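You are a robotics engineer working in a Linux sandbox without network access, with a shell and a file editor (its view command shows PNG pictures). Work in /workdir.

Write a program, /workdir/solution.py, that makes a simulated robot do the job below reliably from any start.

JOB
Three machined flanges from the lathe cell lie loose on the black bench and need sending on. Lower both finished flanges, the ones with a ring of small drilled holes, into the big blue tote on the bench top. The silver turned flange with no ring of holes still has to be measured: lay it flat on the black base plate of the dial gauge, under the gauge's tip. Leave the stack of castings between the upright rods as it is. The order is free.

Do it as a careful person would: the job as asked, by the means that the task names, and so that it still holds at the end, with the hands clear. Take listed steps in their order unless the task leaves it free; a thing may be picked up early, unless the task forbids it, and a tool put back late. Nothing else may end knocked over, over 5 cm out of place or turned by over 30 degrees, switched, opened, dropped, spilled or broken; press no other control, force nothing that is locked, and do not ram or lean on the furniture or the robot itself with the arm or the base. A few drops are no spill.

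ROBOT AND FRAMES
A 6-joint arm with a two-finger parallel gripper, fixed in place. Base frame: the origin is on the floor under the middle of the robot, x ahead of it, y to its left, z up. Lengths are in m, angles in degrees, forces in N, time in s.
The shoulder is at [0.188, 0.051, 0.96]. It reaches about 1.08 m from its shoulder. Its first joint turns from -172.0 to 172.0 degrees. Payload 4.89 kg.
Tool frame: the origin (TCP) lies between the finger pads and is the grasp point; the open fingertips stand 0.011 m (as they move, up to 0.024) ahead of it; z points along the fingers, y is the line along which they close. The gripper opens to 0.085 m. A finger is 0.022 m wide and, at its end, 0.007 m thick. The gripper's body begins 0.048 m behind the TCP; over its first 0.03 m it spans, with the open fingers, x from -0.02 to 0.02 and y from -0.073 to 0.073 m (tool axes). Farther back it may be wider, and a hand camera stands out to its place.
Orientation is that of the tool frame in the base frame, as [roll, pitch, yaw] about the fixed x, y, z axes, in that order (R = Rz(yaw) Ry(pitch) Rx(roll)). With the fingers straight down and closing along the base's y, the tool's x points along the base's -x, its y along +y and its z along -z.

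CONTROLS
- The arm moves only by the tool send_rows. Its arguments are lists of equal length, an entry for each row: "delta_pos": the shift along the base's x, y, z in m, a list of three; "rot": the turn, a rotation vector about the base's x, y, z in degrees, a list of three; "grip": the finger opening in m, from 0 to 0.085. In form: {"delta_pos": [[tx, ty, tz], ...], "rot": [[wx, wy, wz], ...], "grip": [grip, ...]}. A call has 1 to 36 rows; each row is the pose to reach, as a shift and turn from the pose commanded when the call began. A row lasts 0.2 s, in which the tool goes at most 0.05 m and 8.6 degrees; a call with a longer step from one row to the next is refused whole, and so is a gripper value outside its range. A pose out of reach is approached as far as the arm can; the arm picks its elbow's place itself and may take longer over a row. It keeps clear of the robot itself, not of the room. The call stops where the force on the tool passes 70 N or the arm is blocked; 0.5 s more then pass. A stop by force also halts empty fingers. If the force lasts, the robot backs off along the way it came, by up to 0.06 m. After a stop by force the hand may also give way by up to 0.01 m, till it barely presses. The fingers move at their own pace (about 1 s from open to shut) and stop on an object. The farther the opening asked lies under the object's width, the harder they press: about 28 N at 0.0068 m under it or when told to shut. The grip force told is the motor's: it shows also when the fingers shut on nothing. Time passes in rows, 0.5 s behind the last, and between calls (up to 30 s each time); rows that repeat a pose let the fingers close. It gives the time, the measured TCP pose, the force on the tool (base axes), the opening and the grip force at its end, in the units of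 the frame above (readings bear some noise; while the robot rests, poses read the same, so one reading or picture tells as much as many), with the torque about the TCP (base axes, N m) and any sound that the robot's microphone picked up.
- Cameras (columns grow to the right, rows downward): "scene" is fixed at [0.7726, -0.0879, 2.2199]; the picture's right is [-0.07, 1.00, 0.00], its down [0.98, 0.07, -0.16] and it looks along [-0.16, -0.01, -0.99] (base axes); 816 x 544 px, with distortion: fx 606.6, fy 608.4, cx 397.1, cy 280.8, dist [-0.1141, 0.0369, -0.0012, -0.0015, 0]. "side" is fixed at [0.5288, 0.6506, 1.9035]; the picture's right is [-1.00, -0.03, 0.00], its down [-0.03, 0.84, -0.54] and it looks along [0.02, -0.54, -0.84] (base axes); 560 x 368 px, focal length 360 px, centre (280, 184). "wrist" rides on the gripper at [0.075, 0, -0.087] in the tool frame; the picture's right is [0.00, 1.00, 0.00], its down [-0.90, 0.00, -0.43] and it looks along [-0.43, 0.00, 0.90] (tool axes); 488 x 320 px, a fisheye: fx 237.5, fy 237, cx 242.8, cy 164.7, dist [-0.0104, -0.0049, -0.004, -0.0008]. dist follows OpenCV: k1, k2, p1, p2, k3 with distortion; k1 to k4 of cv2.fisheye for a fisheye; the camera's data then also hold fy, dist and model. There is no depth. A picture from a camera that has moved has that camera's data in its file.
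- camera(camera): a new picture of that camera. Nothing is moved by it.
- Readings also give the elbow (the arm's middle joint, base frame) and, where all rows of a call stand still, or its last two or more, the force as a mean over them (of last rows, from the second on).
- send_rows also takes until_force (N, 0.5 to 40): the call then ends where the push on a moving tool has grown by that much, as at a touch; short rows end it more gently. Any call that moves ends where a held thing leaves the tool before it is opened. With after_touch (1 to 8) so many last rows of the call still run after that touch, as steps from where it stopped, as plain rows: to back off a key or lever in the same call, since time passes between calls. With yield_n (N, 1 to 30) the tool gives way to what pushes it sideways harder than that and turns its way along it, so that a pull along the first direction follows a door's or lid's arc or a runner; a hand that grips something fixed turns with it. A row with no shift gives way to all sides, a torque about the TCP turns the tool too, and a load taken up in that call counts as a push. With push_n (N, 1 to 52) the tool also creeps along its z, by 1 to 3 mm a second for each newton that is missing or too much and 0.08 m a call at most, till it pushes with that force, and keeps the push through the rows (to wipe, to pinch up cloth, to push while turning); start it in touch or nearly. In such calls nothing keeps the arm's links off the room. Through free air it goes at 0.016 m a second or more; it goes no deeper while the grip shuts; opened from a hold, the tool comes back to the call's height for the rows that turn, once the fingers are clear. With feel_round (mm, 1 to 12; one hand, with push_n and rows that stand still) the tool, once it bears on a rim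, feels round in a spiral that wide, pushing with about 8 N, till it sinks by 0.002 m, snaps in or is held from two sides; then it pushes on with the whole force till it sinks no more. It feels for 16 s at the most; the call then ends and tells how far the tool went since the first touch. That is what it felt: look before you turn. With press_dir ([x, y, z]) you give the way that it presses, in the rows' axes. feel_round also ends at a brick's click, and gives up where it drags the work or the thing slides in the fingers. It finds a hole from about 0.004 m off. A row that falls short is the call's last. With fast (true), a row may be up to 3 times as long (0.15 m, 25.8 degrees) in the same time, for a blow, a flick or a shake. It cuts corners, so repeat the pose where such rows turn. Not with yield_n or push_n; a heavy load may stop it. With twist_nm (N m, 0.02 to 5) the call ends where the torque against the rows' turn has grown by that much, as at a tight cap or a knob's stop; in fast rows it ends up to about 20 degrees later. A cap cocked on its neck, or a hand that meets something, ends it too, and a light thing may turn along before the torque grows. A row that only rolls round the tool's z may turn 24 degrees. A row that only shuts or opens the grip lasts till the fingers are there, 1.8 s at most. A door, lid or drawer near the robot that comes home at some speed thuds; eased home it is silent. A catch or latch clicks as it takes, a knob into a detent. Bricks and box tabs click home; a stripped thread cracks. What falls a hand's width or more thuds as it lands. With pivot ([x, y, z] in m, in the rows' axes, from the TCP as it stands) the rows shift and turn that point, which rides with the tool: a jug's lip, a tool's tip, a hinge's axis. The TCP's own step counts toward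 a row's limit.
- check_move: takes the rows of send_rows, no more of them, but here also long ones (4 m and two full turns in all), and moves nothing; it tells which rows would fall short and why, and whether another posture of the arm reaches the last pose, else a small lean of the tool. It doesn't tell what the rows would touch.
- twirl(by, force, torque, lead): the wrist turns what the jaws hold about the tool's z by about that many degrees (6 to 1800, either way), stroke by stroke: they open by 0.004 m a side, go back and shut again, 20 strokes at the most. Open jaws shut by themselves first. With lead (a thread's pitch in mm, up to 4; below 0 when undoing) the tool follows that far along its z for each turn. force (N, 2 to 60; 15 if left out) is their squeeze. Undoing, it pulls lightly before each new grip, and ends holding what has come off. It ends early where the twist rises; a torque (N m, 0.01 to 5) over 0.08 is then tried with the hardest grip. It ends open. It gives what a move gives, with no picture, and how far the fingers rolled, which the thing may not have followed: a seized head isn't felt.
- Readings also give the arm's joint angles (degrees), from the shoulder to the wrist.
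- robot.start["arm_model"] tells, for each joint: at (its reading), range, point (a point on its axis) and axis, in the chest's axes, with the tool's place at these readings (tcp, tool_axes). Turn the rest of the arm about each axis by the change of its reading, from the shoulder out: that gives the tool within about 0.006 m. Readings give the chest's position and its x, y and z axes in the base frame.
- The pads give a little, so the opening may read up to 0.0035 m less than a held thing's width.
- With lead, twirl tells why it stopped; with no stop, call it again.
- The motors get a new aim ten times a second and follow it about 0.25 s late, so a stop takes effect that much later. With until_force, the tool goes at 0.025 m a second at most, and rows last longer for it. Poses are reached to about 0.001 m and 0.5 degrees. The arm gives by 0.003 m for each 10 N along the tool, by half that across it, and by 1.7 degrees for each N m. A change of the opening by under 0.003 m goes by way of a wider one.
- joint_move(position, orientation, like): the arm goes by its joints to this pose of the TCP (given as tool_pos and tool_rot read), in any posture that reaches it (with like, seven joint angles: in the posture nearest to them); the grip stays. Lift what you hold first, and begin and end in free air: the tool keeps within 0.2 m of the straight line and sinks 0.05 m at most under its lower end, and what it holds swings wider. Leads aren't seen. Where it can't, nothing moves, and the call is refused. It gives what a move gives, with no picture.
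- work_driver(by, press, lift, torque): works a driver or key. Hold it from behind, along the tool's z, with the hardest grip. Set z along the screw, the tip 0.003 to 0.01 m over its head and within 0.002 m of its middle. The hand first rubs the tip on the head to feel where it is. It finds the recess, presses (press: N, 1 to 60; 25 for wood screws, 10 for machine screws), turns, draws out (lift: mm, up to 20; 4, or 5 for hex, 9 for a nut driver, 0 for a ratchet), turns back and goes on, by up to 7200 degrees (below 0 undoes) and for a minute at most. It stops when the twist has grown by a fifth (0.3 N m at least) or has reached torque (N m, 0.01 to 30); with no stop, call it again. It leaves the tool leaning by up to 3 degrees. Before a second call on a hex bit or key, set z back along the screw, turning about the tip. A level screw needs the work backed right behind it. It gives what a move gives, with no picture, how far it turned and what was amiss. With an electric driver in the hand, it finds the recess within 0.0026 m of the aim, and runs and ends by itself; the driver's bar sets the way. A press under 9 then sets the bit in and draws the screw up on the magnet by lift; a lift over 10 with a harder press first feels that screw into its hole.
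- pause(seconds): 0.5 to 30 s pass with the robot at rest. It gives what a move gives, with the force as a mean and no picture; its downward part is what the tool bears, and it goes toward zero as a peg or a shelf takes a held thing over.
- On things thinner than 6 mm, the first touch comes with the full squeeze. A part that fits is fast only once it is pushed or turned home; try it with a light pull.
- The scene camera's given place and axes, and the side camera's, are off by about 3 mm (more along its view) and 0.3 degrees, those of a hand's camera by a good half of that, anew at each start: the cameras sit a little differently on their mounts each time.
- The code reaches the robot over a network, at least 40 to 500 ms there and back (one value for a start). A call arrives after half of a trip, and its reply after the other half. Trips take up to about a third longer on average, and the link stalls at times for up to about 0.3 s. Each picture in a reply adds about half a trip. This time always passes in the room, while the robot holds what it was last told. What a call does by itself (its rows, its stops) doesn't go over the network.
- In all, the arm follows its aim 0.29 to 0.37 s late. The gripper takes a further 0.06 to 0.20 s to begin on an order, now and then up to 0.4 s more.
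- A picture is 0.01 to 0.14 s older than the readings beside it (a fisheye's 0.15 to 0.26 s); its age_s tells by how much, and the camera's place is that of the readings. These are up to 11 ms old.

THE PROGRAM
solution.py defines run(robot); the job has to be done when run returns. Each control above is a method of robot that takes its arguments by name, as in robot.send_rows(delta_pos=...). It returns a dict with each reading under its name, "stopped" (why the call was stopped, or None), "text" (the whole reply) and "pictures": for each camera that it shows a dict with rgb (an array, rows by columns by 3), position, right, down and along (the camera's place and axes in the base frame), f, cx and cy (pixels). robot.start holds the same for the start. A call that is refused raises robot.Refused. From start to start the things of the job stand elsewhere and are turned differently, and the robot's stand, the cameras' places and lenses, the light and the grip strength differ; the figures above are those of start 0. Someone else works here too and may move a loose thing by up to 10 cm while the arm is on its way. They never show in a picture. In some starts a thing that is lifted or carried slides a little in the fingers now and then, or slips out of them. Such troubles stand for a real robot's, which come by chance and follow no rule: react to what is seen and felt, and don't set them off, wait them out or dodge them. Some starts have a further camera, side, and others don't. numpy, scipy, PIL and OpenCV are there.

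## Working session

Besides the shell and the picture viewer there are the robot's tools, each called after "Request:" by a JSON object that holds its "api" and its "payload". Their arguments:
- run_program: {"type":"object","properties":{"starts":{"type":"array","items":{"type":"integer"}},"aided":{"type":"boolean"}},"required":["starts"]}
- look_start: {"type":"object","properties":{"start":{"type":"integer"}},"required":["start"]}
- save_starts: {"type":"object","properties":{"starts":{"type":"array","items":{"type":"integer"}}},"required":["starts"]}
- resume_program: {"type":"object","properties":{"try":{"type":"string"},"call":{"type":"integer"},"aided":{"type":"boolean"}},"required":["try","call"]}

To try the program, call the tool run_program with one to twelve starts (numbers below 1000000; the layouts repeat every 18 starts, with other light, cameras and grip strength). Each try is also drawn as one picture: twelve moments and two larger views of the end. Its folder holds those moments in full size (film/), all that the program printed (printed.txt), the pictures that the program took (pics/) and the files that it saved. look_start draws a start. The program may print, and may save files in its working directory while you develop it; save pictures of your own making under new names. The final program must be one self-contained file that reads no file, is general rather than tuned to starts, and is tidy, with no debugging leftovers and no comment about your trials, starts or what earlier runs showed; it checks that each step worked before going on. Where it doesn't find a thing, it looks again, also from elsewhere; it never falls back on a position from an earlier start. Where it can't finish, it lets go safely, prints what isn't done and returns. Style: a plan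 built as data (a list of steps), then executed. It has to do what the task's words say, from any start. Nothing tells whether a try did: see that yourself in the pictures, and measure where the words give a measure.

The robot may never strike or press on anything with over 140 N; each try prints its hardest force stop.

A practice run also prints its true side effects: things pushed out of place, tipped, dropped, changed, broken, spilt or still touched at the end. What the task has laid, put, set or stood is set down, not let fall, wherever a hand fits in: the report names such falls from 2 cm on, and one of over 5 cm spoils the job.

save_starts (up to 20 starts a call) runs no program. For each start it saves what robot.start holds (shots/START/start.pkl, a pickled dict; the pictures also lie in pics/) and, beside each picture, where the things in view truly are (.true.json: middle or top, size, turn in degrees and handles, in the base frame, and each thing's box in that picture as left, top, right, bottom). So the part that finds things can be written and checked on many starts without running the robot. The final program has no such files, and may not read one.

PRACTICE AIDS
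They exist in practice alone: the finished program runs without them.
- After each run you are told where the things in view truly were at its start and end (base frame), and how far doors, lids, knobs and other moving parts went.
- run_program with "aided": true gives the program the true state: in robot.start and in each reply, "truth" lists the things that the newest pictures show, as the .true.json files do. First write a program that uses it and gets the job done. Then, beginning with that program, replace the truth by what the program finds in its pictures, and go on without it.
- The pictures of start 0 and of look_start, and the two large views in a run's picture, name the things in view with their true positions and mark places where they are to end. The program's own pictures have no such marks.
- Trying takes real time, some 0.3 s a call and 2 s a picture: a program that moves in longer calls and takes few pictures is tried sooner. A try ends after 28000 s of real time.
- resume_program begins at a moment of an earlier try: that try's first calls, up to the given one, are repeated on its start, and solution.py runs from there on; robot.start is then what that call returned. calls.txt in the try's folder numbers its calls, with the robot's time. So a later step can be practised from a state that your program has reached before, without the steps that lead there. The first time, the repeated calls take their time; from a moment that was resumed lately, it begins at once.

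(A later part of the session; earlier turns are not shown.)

View /workdir/runs/017_start312/film.png

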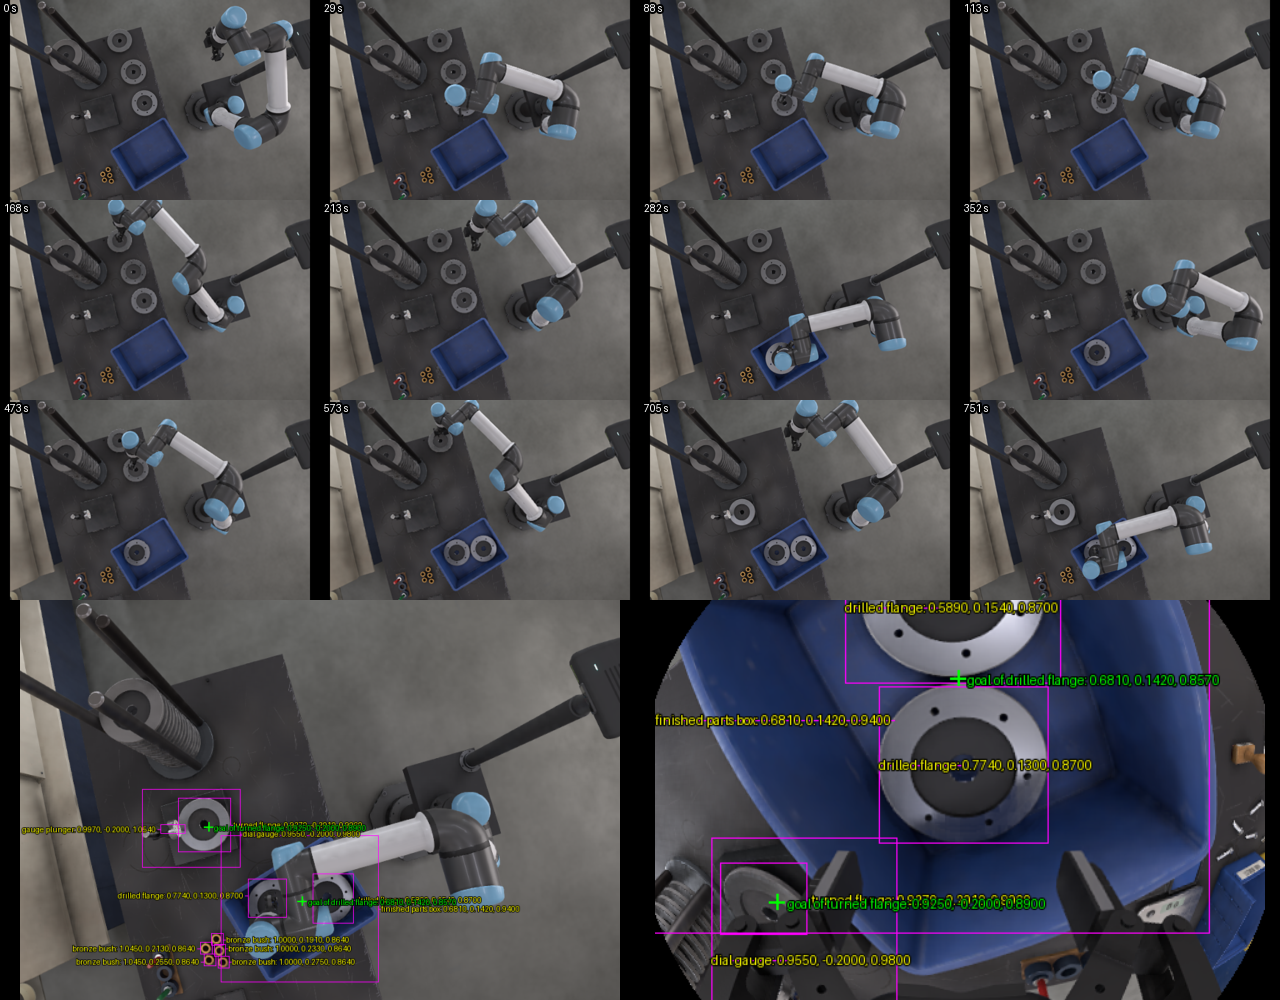

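Request:
{"api": "run_program", "payload": {"starts": [324,325,326,327,328,329,4321,15007,98765,250001,600613,987654]}}

```text
start 324: the program ran to its end; ended at 326 s after 128 calls; force stops 0; side effects: none; picture: runs/018_start324/film.png
truly, at the start (base frame, m): drilled flange middle [0.58, -0.185, 0.866], turned -90.0 degrees; finished parts box middle [0.585, 0.256, 0.94], turned 78.0 degrees; drilled flange middle [0.58, -0.37, 0.866], turned -90.0 degrees; turned flange middle [0.67, -0.64, 0.866], turned 85.0 degrees; gauge table top [0.875, -0.2, 0.89], turned -90.0 degrees
truly, at the end (base frame, m): drilled flange middle [0.602, 0.163, 0.87], turned -82.0 degrees; finished parts box middle [0.585, 0.256, 0.94], turned 78.0 degrees; drilled flange middle [0.567, 0.349, 0.87], turned 171.0 degrees; turned flange middle [0.877, -0.202, 0.906], turned 80.0 degrees; gauge table top [0.875, -0.2, 0.89], turned -90.0 degrees; gauge plunger middle [0.947, -0.2, 1.054], slid to 0.002 (shut 0.0, open 0.018); gauge needle middle [0.933, -0.209, 1.021], turned to 71.0 degrees (shut -5.0, open 660.0); dial gauge middle [0.905, -0.2, 0.98], turned -90.0 degrees; cast flange middle [0.91, -0.515, 1.089], turned 44.0 degrees; cast flange middle [0.91, -0.515, 1.115], turned 90.0 degrees; cast flange middle [0.91, -0.516, 1.063], turned -23.0 degrees; cast flange middle [0.91, -0.515, 1.037], turned -90.0 degrees; cast flange middle [0.91, -0.516, 1.141], turned 157.0 degrees; cast flange middle [0.91, -0.515, 1.011], turned -136.0 degrees; cast flange middle [0.91, -0.515, 1.167], turned -136.0 degrees; cast flange middle [0.911, -0.516, 0.985], turned 157.0 degrees
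truly, parts that move: gauge plunger slides from 0 (shut) to 18 (open) mm: -0 at the start, -0 to 3.9 on the way, 2 at the end; gauge needle turns from -5 (shut) to 660 (open) degrees: -0 at the start, -0 to 71 on the way, 71 at the end
Done.

start 325: the program ran to its end; ended at 332 s after 134 calls; force stops 0; side effects: none; picture: runs/018_start325/film.png
truly, at the start (base frame, m): drilled flange middle [0.58, -0.185, 0.866], turned -90.0 degrees; finished parts box middle [0.685, 0.169, 0.94], turned 92.0 degrees; drilled flange middle [0.58, -0.37, 0.866], turned -90.0 degrees; turned flange middle [0.634, -0.608, 0.866], turned 126.0 degrees; gauge table top [0.875, -0.2, 0.89], turned -90.0 degrees
truly, at the end (base frame, m): drilled flange middle [0.719, 0.256, 0.87], turned -85.0 degrees; finished parts box middle [0.685, 0.169, 0.94], turned 92.0 degrees; drilled flange middle [0.651, 0.081, 0.87], turned 167.0 degrees; turned flange middle [0.876, -0.202, 0.906], turned 121.0 degrees; gauge table top [0.875, -0.2, 0.89], turned -90.0 degrees; bronze bush middle [0.95, 0.233, 0.864], turned -70.0 degrees; bronze bush middle [0.95, 0.191, 0.864], turned -50.0 degrees; bronze bush middle [0.95, 0.275, 0.864], turned -90.0 degrees; bronze bush middle [0.995, 0.213, 0.864], turned -10.0 degrees; bronze bush middle [0.995, 0.255, 0.864], turned -30.0 degrees; ink pad middle [0.968, 0.46, 0.858], turned 180.0 degrees; rubber stamp middle [0.77, 0.6, 0.889], turned -90.0 degrees
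truly, parts that move: gauge plunger slides from 0 (shut) to 18 (open) mm: -0 at the start, -0 to 4.7 on the way, 2 at the end; gauge needle turns from -5 (shut) to 660 (open) degrees: -0 at the start, -0 to 71.3 on the way, 71.3 at the end; parts scale tare button slides from 0 (shut) to 2 (open) mm: -0 at the start, -0 to -0 on the way, -0 at the end
Done.

start 326: the program ran to its end; ended at 289 s after 131 calls; force stops 0; side effects: none; picture: runs/018_start326/film.png
truly, at the start (base frame, m): drilled flange middle [0.529, -0.049, 0.866], turned -3.0 degrees; finished parts box middle [0.654, 0.283, 0.94], turned 82.0 degrees; drilled flange middle [0.58, -0.27, 0.866], turned -90.0 degrees; turned flange middle [0.545, -0.519, 0.866], turned 65.0 degrees; gauge table top [0.875, -0.1, 0.89], turned -90.0 degrees
truly, at the end (base frame, m): drilled flange middle [0.703, 0.363, 0.87], turned -13.0 degrees; finished parts box middle [0.654, 0.283, 0.94], turned 82.0 degrees; drilled flange middle [0.605, 0.203, 0.87], turned -102.0 degrees; turned flange middle [0.877, -0.102, 0.906], turned 63.0 degrees; gauge table top [0.875, -0.1, 0.89], turned -90.0 degrees; bronze bush middle [0.95, 0.291, 0.864], turned -50.0 degrees; bronze bush middle [0.95, 0.333, 0.864], turned -70.0 degrees; bronze bush middle [0.95, 0.375, 0.864], turned -90.0 degrees; bronze bush middle [0.995, 0.313, 0.864], turned -10.0 degrees
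truly, parts that move: gauge plunger slides from 0 (shut) to 18 (open) mm: -0 at the start, -0 to 3.9 on the way, 2 at the end; gauge needle turns from -5 (shut) to 660 (open) degrees: -0 at the start, -0 to 71 on the way, 71 at the end; parts scale tare button slides from 0 (shut) to 2 (open) mm: -0 at the start, -0 to -0 on the way, -0 at the end
Done.

start 327: the program ran to its end; ended at 347 s after 141 calls; force stops 0; side effects: none; picture: runs/018_start327/film.png
truly, at the start (base frame, m): drilled flange middle [0.63, -0.135, 0.866], turned -90.0 degrees; finished parts box middle [0.7, 0.3, 0.94], turned -139.0 degrees; drilled flange middle [0.716, -0.357, 0.866], turned 13.0 degrees; turned flange middle [0.59, -0.62, 0.866], turned -101.0 degrees; gauge table top [0.925, -0.15, 0.89], turned -90.0 degrees
truly, at the end (base frame, m): drilled flange middle [0.658, 0.215, 0.87], turned -84.0 degrees; finished parts box middle [0.7, 0.3, 0.94], turned -139.0 degrees; drilled flange middle [0.74, 0.384, 0.87], turned 87.0 degrees; turned flange middle [0.924, -0.154, 0.906], turned -100.0 degrees; gauge table top [0.925, -0.15, 0.89], turned -90.0 degrees; gauge plunger middle [0.997, -0.15, 1.054], slid to 0.002 (shut 0.0, open 0.018); gauge needle middle [0.983, -0.159, 1.021], turned to 71.0 degrees (shut -5.0, open 660.0); dial gauge middle [0.955, -0.15, 0.98], turned -90.0 degrees; cast flange middle [0.96, -0.465, 1.089], turned 44.0 degrees; cast flange middle [0.96, -0.465, 1.115], turned 90.0 degrees; cast flange middle [0.96, -0.466, 1.063], turned -23.0 degrees; cast flange middle [0.96, -0.465, 1.037], turned -90.0 degrees; cast flange middle [0.96, -0.466, 1.141], turned 157.0 degrees; cast flange middle [0.96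, -0.465, 1.011], turned -136.0 degrees; cast flange middle [0.96, -0.465, 1.167], turned -136.0 degrees; cast flange middle [0.961, -0.466, 0.985], turned 157.0 degrees
truly, parts that move: gauge plunger slides from 0 (shut) to 18 (open) mm: -0 at the start, -0 to 6.4 on the way, 2 at the end; gauge needle turns from -5 (shut) to 660 (open) degrees: -0 at the start, -0 to 71 on the way, 71 at the end; parts scale tare button slides from 0 (shut) to 2 (open) mm: -0 at the start, -0 to -0 on the way, -0 at the end
Done.

start 328: the program ran to its end; ended at 321 s after 136 calls; force stops 0; side effects: none; picture: runs/018_start328/film.png
truly, at the start (base frame, m): drilled flange middle [0.551, -0.135, 0.866], turned 0.0 degrees; finished parts box middle [0.691, 0.153, 0.94], turned 175.0 degrees; drilled flange middle [0.58, -0.332, 0.866], turned -3.0 degrees; turned flange middle [0.659, -0.603, 0.866], turned 96.0 degrees; gauge table top [0.875, -0.15, 0.89], turned -90.0 degrees
truly, at the end (base frame, m): drilled flange middle [0.781, 0.183, 0.87], turned 3.0 degrees; finished parts box middle [0.691, 0.153, 0.94], turned 175.0 degrees; drilled flange middle [0.601, 0.123, 0.87], turned -9.0 degrees; turned flange middle [0.875, -0.15, 0.906], turned 70.0 degrees; gauge table top [0.875, -0.15, 0.89], turned -90.0 degrees; bronze bush middle [0.95, 0.241, 0.864], turned -50.0 degrees; bronze bush middle [0.95, 0.283, 0.864], turned -70.0 degrees; bronze bush middle [0.95, 0.325, 0.864], turned -90.0 degrees; bronze bush middle [0.995, 0.263, 0.864], turned -10.0 degrees; bronze bush middle [0.995, 0.305, 0.864], turned -30.0 degrees; gauge plunger middle [0.947, -0.15, 1.054], slid to 0.002 (shut 0.0, open 0.018); gauge needle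 middle [0.933, -0.159, 1.021], turned to 71.0 degrees (shut -5.0, open 660.0); dial gauge middle [0.905, -0.15, 0.98], turned -90.0 degrees
truly, parts that move: gauge plunger slides from 0 (shut) to 18 (open) mm: -0 at the start, -0 to 4.3 on the way, 2 at the end; gauge needle turns from -5 (shut) to 660 (open) degrees: -0 at the start, -0 to 71 on the way, 71 at the end
Done.

start 329: the program ran to its end; ended at 812 s after 344 calls; force stops 0; side effects: none; picture: runs/018_start329/film.png
truly, at the start (base frame, m): drilled flange middle [0.53, -0.185, 0.866], turned -90.0 degrees; finished parts box middle [0.561, 0.279, 0.94], turned 11.0 degrees; drilled flange middle [0.528, -0.38, 0.866], turned -2.0 degrees; turned flange middle [0.531, -0.657, 0.866], turned -81.0 degrees; gauge table top [0.825, -0.2, 0.89], turned -90.0 degrees
truly, at the end (base frame, m): drilled flange middle [0.653, 0.26, 0.87], turned -96.0 degrees; finished parts box middle [0.561, 0.279, 0.94], turned 11.0 degrees; drilled flange middle [0.47, 0.299, 0.87], turned -86.0 degrees; turned flange middle [0.824, -0.204, 0.906], turned -73.0 degrees; gauge table top [0.825, -0.2, 0.89], turned -90.0 degrees; bronze bush middle [0.9, 0.275, 0.864], turned -90.0 degrees; bronze bush middle [0.9, 0.233, 0.864], turned -70.0 degrees; bronze bush middle [0.9, 0.191, 0.864], turned -50.0 degrees; bronze bush middle [0.945, 0.255, 0.864], turned -30.0 degrees; bronze bush middle [0.945, 0.213, 0.864], turned -10.0 degrees; rubber stamp middle [0.72, 0.6, 0.889], turned -90.0 degrees; ink pad middle [0.918, 0.46, 0.858], turned 180.0 degrees
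truly, parts that move: gauge plunger slides from 0 (shut) to 18 (open) mm: -0 at the start, -0 to 5.6 on the way, 2 at the end; gauge needle turns from -5 (shut) to 660 (open) degrees: -0 at the start, -0 to 71 on the way, 71 at the end; parts scale tare button slides from 0 (shut) to 2 (open) mm: -0 at the start, -0 to -0 on the way, -0 at the end
Could not carry a drilled flange into the tote: the flange slipped out of the fingers.
Could not lift a drilled flange: the flange slipped out of the fingers.
Could not carry a drilled flange into the tote: the flange slipped out of the fingers.
Could not carry a drilled flange into the tote: the flange slipped out of the fingers.
Could not carry the plain flange to the gauge: the flange slipped out of the fingers.
Could not carry the plain flange to the gauge: the flange slipped out of the fingers.
Done.

start 4321: the program ran to its end; ended at 480 s after 204 calls; force stops 0; side effects: none; picture: runs/018_start4321/film.png
truly, at the start (base frame, m): drilled flange middle [0.58, -0.185, 0.866], turned -90.0 degrees; finished parts box middle [0.685, 0.169, 0.94], turned 92.0 degrees; drilled flange middle [0.58, -0.37, 0.866], turned -90.0 degrees; turned flange middle [0.634, -0.608, 0.866], turned 126.0 degrees; gauge table top [0.875, -0.2, 0.89], turned -90.0 degrees
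truly, at the end (base frame, m): drilled flange middle [0.717, 0.256, 0.87], turned -89.0 degrees; finished parts box middle [0.685, 0.169, 0.94], turned 92.0 degrees; drilled flange middle [0.651, 0.081, 0.87], turned 154.0 degrees; turned flange middle [0.876, -0.201, 0.906], turned 128.0 degrees; gauge table top [0.875, -0.2, 0.89], turned -90.0 degrees; bronze bush middle [0.95, 0.191, 0.864], turned -50.0 degrees; bronze bush middle [0.95, 0.233, 0.864], turned -70.0 degrees; bronze bush middle [0.95, 0.275, 0.864], turned -90.0 degrees; bronze bush middle [0.995, 0.213, 0.864], turned -10.0 degrees; gauge plunger middle [0.947, -0.2, 1.054], slid to 0.002 (shut 0.0, open 0.018); gauge needle middle [0.933, -0.209, 1.021], turned to 71.0 degrees (shut -5.0, open 660.0); bronze bush middle [0.995, 0.255, 0.864], turned -30.0 degrees; dial gauge middle [0.905, -0.2, 0.98], turned -90.0 degrees
truly, parts that move: gauge plunger slides from 0 (shut) to 18 (open) mm: -0 at the start, -0 to 4.5 on the way, 2 at the end; gauge needle turns from -5 (shut) to 660 (open) degrees: -0 at the start, -0 to 71 on the way, 71 at the end; parts scale tare button slides from 0 (shut) to 2 (open) mm: -0 at the start, -0 to -0 on the way, -0 at the end
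Could not lift a drilled flange: the flange slipped out of the fingers.
Could not carry a drilled flange into the tote: the flange slipped out of the fingers.
Done.

start 15007: the program ran to its end; ended at 288 s after 133 calls; force stops 0; side effects: none; picture: runs/018_start15007/film.png
truly, at the start (base frame, m): drilled flange middle [0.615, -0.073, 0.866], turned 97.0 degrees; finished parts box middle [0.669, 0.253, 0.94], turned -92.0 degrees; drilled flange middle [0.601, -0.299, 0.866], turned 103.0 degrees; turned flange middle [0.7, -0.548, 0.866], turned 6.0 degrees; gauge table top [0.875, -0.1, 0.89], turned -90.0 degrees
truly, at the end (base frame, m): drilled flange middle [0.71, 0.338, 0.87], turned 86.0 degrees; finished parts box middle [0.669, 0.253, 0.94], turned -92.0 degrees; drilled flange middle [0.628, 0.167, 0.87], turned 88.0 degrees; turned flange middle [0.877, -0.102, 0.906], turned 5.0 degrees; gauge table top [0.875, -0.1, 0.89], turned -90.0 degrees; bronze bush middle [0.95, 0.291, 0.864], turned -50.0 degrees; bronze bush middle [0.95, 0.333, 0.864], turned -70.0 degrees; gauge plunger middle [0.947, -0.1, 1.054], slid to 0.002 (shut 0.0, open 0.018); bronze bush middle [0.95, 0.375, 0.864], turned -90.0 degrees; gauge needle middle [0.933, -0.109, 1.021], turned to 71.0 degrees (shut -5.0, open 660.0); bronze bush middle [0.995, 0.313, 0.864], turned -10.0 degrees; dial gauge middle [0.905, -0.1, 0.98], turned -90.0 degrees
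truly, parts that move: gauge plunger slides from 0 (shut) to 18 (open) mm: -0 at the start, -0 to 4.5 on the way, 2 at the end; gauge needle turns from -5 (shut) to 660 (open) degrees: -0 at the start, -0 to 71 on the way, 71 at the end
Done.

start 98765: the program ran to its end; ended at 476 s after 199 calls; force stops 0; side effects: none; picture: runs/018_start98765/film.png
truly, at the start (base frame, m): drilled flange middle [0.58, -0.085, 0.866], turned -90.0 degrees; finished parts box middle [0.56, 0.202, 0.94], turned -90.0 degrees; drilled flange middle [0.587, -0.291, 0.866], turned -91.0 degrees; turned flange middle [0.637, -0.536, 0.866], turned -117.0 degrees; gauge table top [0.875, -0.1, 0.89], turned -90.0 degrees
truly, at the end (base frame, m): drilled flange middle [0.597, 0.289, 0.87], turned -89.0 degrees; finished parts box middle [0.56, 0.202, 0.94], turned -90.0 degrees; drilled flange middle [0.524, 0.115, 0.87], turned -130.0 degrees; turned flange middle [0.875, -0.102, 0.906], turned -114.0 degrees; gauge table top [0.875, -0.1, 0.89], turned -90.0 degrees; gauge plunger middle [0.947, -0.1, 1.054], slid to 0.002 (shut 0.0, open 0.018); gauge needle middle [0.933, -0.109, 1.021], turned to 71.0 degrees (shut -5.0, open 660.0); dial gauge middle [0.905, -0.1, 0.98], turned -90.0 degrees; cast flange middle [0.91, -0.415, 1.089], turned 44.0 degrees; cast flange middle [0.91, -0.415, 1.115], turned 90.0 degrees; cast flange middle [0.91, -0.416, 1.063], turned -23.0 degrees; cast flange middle [0.91, -0.415, 1.037], turned -90.0 degrees; cast flange middle [0.91, -0.416, 1.141], turned 157.0 degrees; cast flange middle [0.909, -0.415, 1.011], turned -136.0 degrees; cast flange middle [0.91, -0.415, 1.167], turned -136.0 degrees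; cast flange middle [0.91, -0.416, 0.985], turned 157.0 degrees
truly, parts that move: gauge plunger slides from 0 (shut) to 18 (open) mm: -0 at the start, -0 to 6.1 on the way, 2 at the end; gauge needle turns from -5 (shut) to 660 (open) degrees: -0 at the start, -0 to 71 on the way, 71 at the end
Could not lift a drilled flange: the flange slipped out of the fingers.
Could not carry a drilled flange into the tote: the flange slipped out of the fingers.
Done.

start 250001: the program ran to its end; ended at 314 s after 128 calls; force stops 0; side effects: none; picture: runs/018_start250001/film.png
truly, at the start (base frame, m): drilled flange middle [0.58, -0.085, 0.866], turned -90.0 degrees; finished parts box middle [0.56, 0.202, 0.94], turned -90.0 degrees; drilled flange middle [0.587, -0.291, 0.866], turned -91.0 degrees; turned flange middle [0.637, -0.536, 0.866], turned -117.0 degrees; gauge table top [0.875, -0.1, 0.89], turned -90.0 degrees
truly, at the end (base frame, m): drilled flange middle [0.598, 0.291, 0.87], turned -87.0 degrees; finished parts box middle [0.56, 0.202, 0.94], turned -90.0 degrees; drilled flange middle [0.526, 0.117, 0.87], turned -110.0 degrees; turned flange middle [0.874, -0.102, 0.906], turned -113.0 degrees; gauge table top [0.875, -0.1, 0.89], turned -90.0 degrees; gauge plunger middle [0.947, -0.1, 1.054], slid to 0.002 (shut 0.0, open 0.018); gauge needle middle [0.933, -0.109, 1.021], turned to 71.0 degrees (shut -5.0, open 660.0); dial gauge middle [0.905, -0.1, 0.98], turned -90.0 degrees; cast flange middle [0.91, -0.415, 1.089], turned 44.0 degrees; cast flange middle [0.91, -0.415, 1.115], turned 90.0 degrees; cast flange middle [0.91, -0.416, 1.063], turned -23.0 degrees; cast flange middle [0.91, -0.415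, 1.037], turned -90.0 degrees; cast flange middle [0.91, -0.416, 1.141], turned 157.0 degrees; cast flange middle [0.909, -0.415, 1.011], turned -136.0 degrees; cast flange middle [0.91, -0.415, 1.167], turned -136.0 degrees; cast flange middle [0.91, -0.416, 0.985], turned 157.0 degrees
truly, parts that move: gauge plunger slides from 0 (shut) to 18 (open) mm: -0 at the start, -0 to 8.4 on the way, 2 at the end; gauge needle turns from -5 (shut) to 660 (open) degrees: -0 at the start, -0 to 71 on the way, 71 at the end
Done.

start 600613: the program ran to its end; ended at 291 s after 127 calls; force stops 0; side effects: none; picture: runs/018_start600613/film.png
truly, at the start (base frame, m): drilled flange middle [0.58, -0.135, 0.866], turned -90.0 degrees; finished parts box middle [0.62, 0.332, 0.94], turned 70.0 degrees; drilled flange middle [0.536, -0.371, 0.866], turned -105.0 degrees; turned flange middle [0.555, -0.609, 0.866], turned 100.0 degrees; gauge table top [0.875, -0.15, 0.89], turned -90.0 degrees
truly, at the end (base frame, m): drilled flange middle [0.624, 0.238, 0.87], turned -79.0 degrees; finished parts box middle [0.62, 0.332, 0.94], turned 70.0 degrees; drilled flange middle [0.615, 0.426, 0.87], turned 72.0 degrees; turned flange middle [0.878, -0.152, 0.906], turned 103.0 degrees; gauge table top [0.875, -0.15, 0.89], turned -90.0 degrees; bronze bush middle [0.95, 0.283, 0.864], turned -70.0 degrees; bronze bush middle [0.95, 0.241, 0.864], turned -50.0 degrees; bronze bush middle [0.95, 0.325, 0.864], turned -90.0 degrees; bronze bush middle [0.995, 0.263, 0.864], turned -10.0 degrees; bronze bush middle [0.995, 0.305, 0.864], turned -30.0 degrees
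truly, parts that move: gauge plunger slides from 0 (shut) to 18 (open) mm: -0 at the start, -0 to 5 on the way, 2 at the end; gauge needle turns from -5 (shut) to 660 (open) degrees: -0 at the start, -0 to 71 on the way, 71 at the end; parts scale tare button slides from 0 (shut) to 2 (open) mm: -0 at the start, -0 to -0 on the way, -0 at the end
Done.

start 987654: the program ran to its end; ended at 323 s after 127 calls; force stops 0; side effects: none; picture: runs/018_start987654/film.png
truly, at the start (base frame, m): drilled flange middle [0.543, -0.108, 0.866], turned 132.0 degrees; finished parts box middle [0.554, 0.284, 0.94], turned 72.0 degrees; drilled flange middle [0.499, -0.343, 0.866], turned -93.0 degrees; turned flange middle [0.572, -0.624, 0.866], turned 9.0 degrees; gauge table top [0.825, -0.15, 0.89], turned -90.0 degrees
truly, at the end (base frame, m): drilled flange middle [0.492, 0.214, 0.87], turned 121.0 degrees; finished parts box middle [0.554, 0.284, 0.94], turned 72.0 degrees; drilled flange middle [0.616, 0.355, 0.87], turned 21.0 degrees; turned flange middle [0.827, -0.151, 0.906], turned 9.0 degrees; gauge table top [0.825, -0.15, 0.89], turned -90.0 degrees; bronze bush middle [0.9, 0.325, 0.864], turned -90.0 degrees; bronze bush middle [0.9, 0.283, 0.864], turned -70.0 degrees; bronze bush middle [0.9, 0.241, 0.864], turned -50.0 degrees; rubber stamp middle [0.72, 0.65, 0.889], turned -90.0 degrees; bronze bush middle [0.945, 0.305, 0.864], turned -30.0 degrees; bronze bush middle [0.945, 0.263, 0.864], turned -10.0 degrees; ink pad middle [0.918, 0.51, 0.858], turned 180.0 degrees
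truly, parts that move: gauge plunger slides from 0 (shut) to 18 (open) mm: -0 at the start, -0 to 4.1 on the way, 2 at the end; gauge needle turns from -5 (shut) to 660 (open) degrees: -0 at the start, -0 to 71 on the way, 71 at the end; parts scale tare button slides from 0 (shut) to 2 (open) mm: -0 at the start, -0 to -0 on the way, -0 at the end
Done.
```

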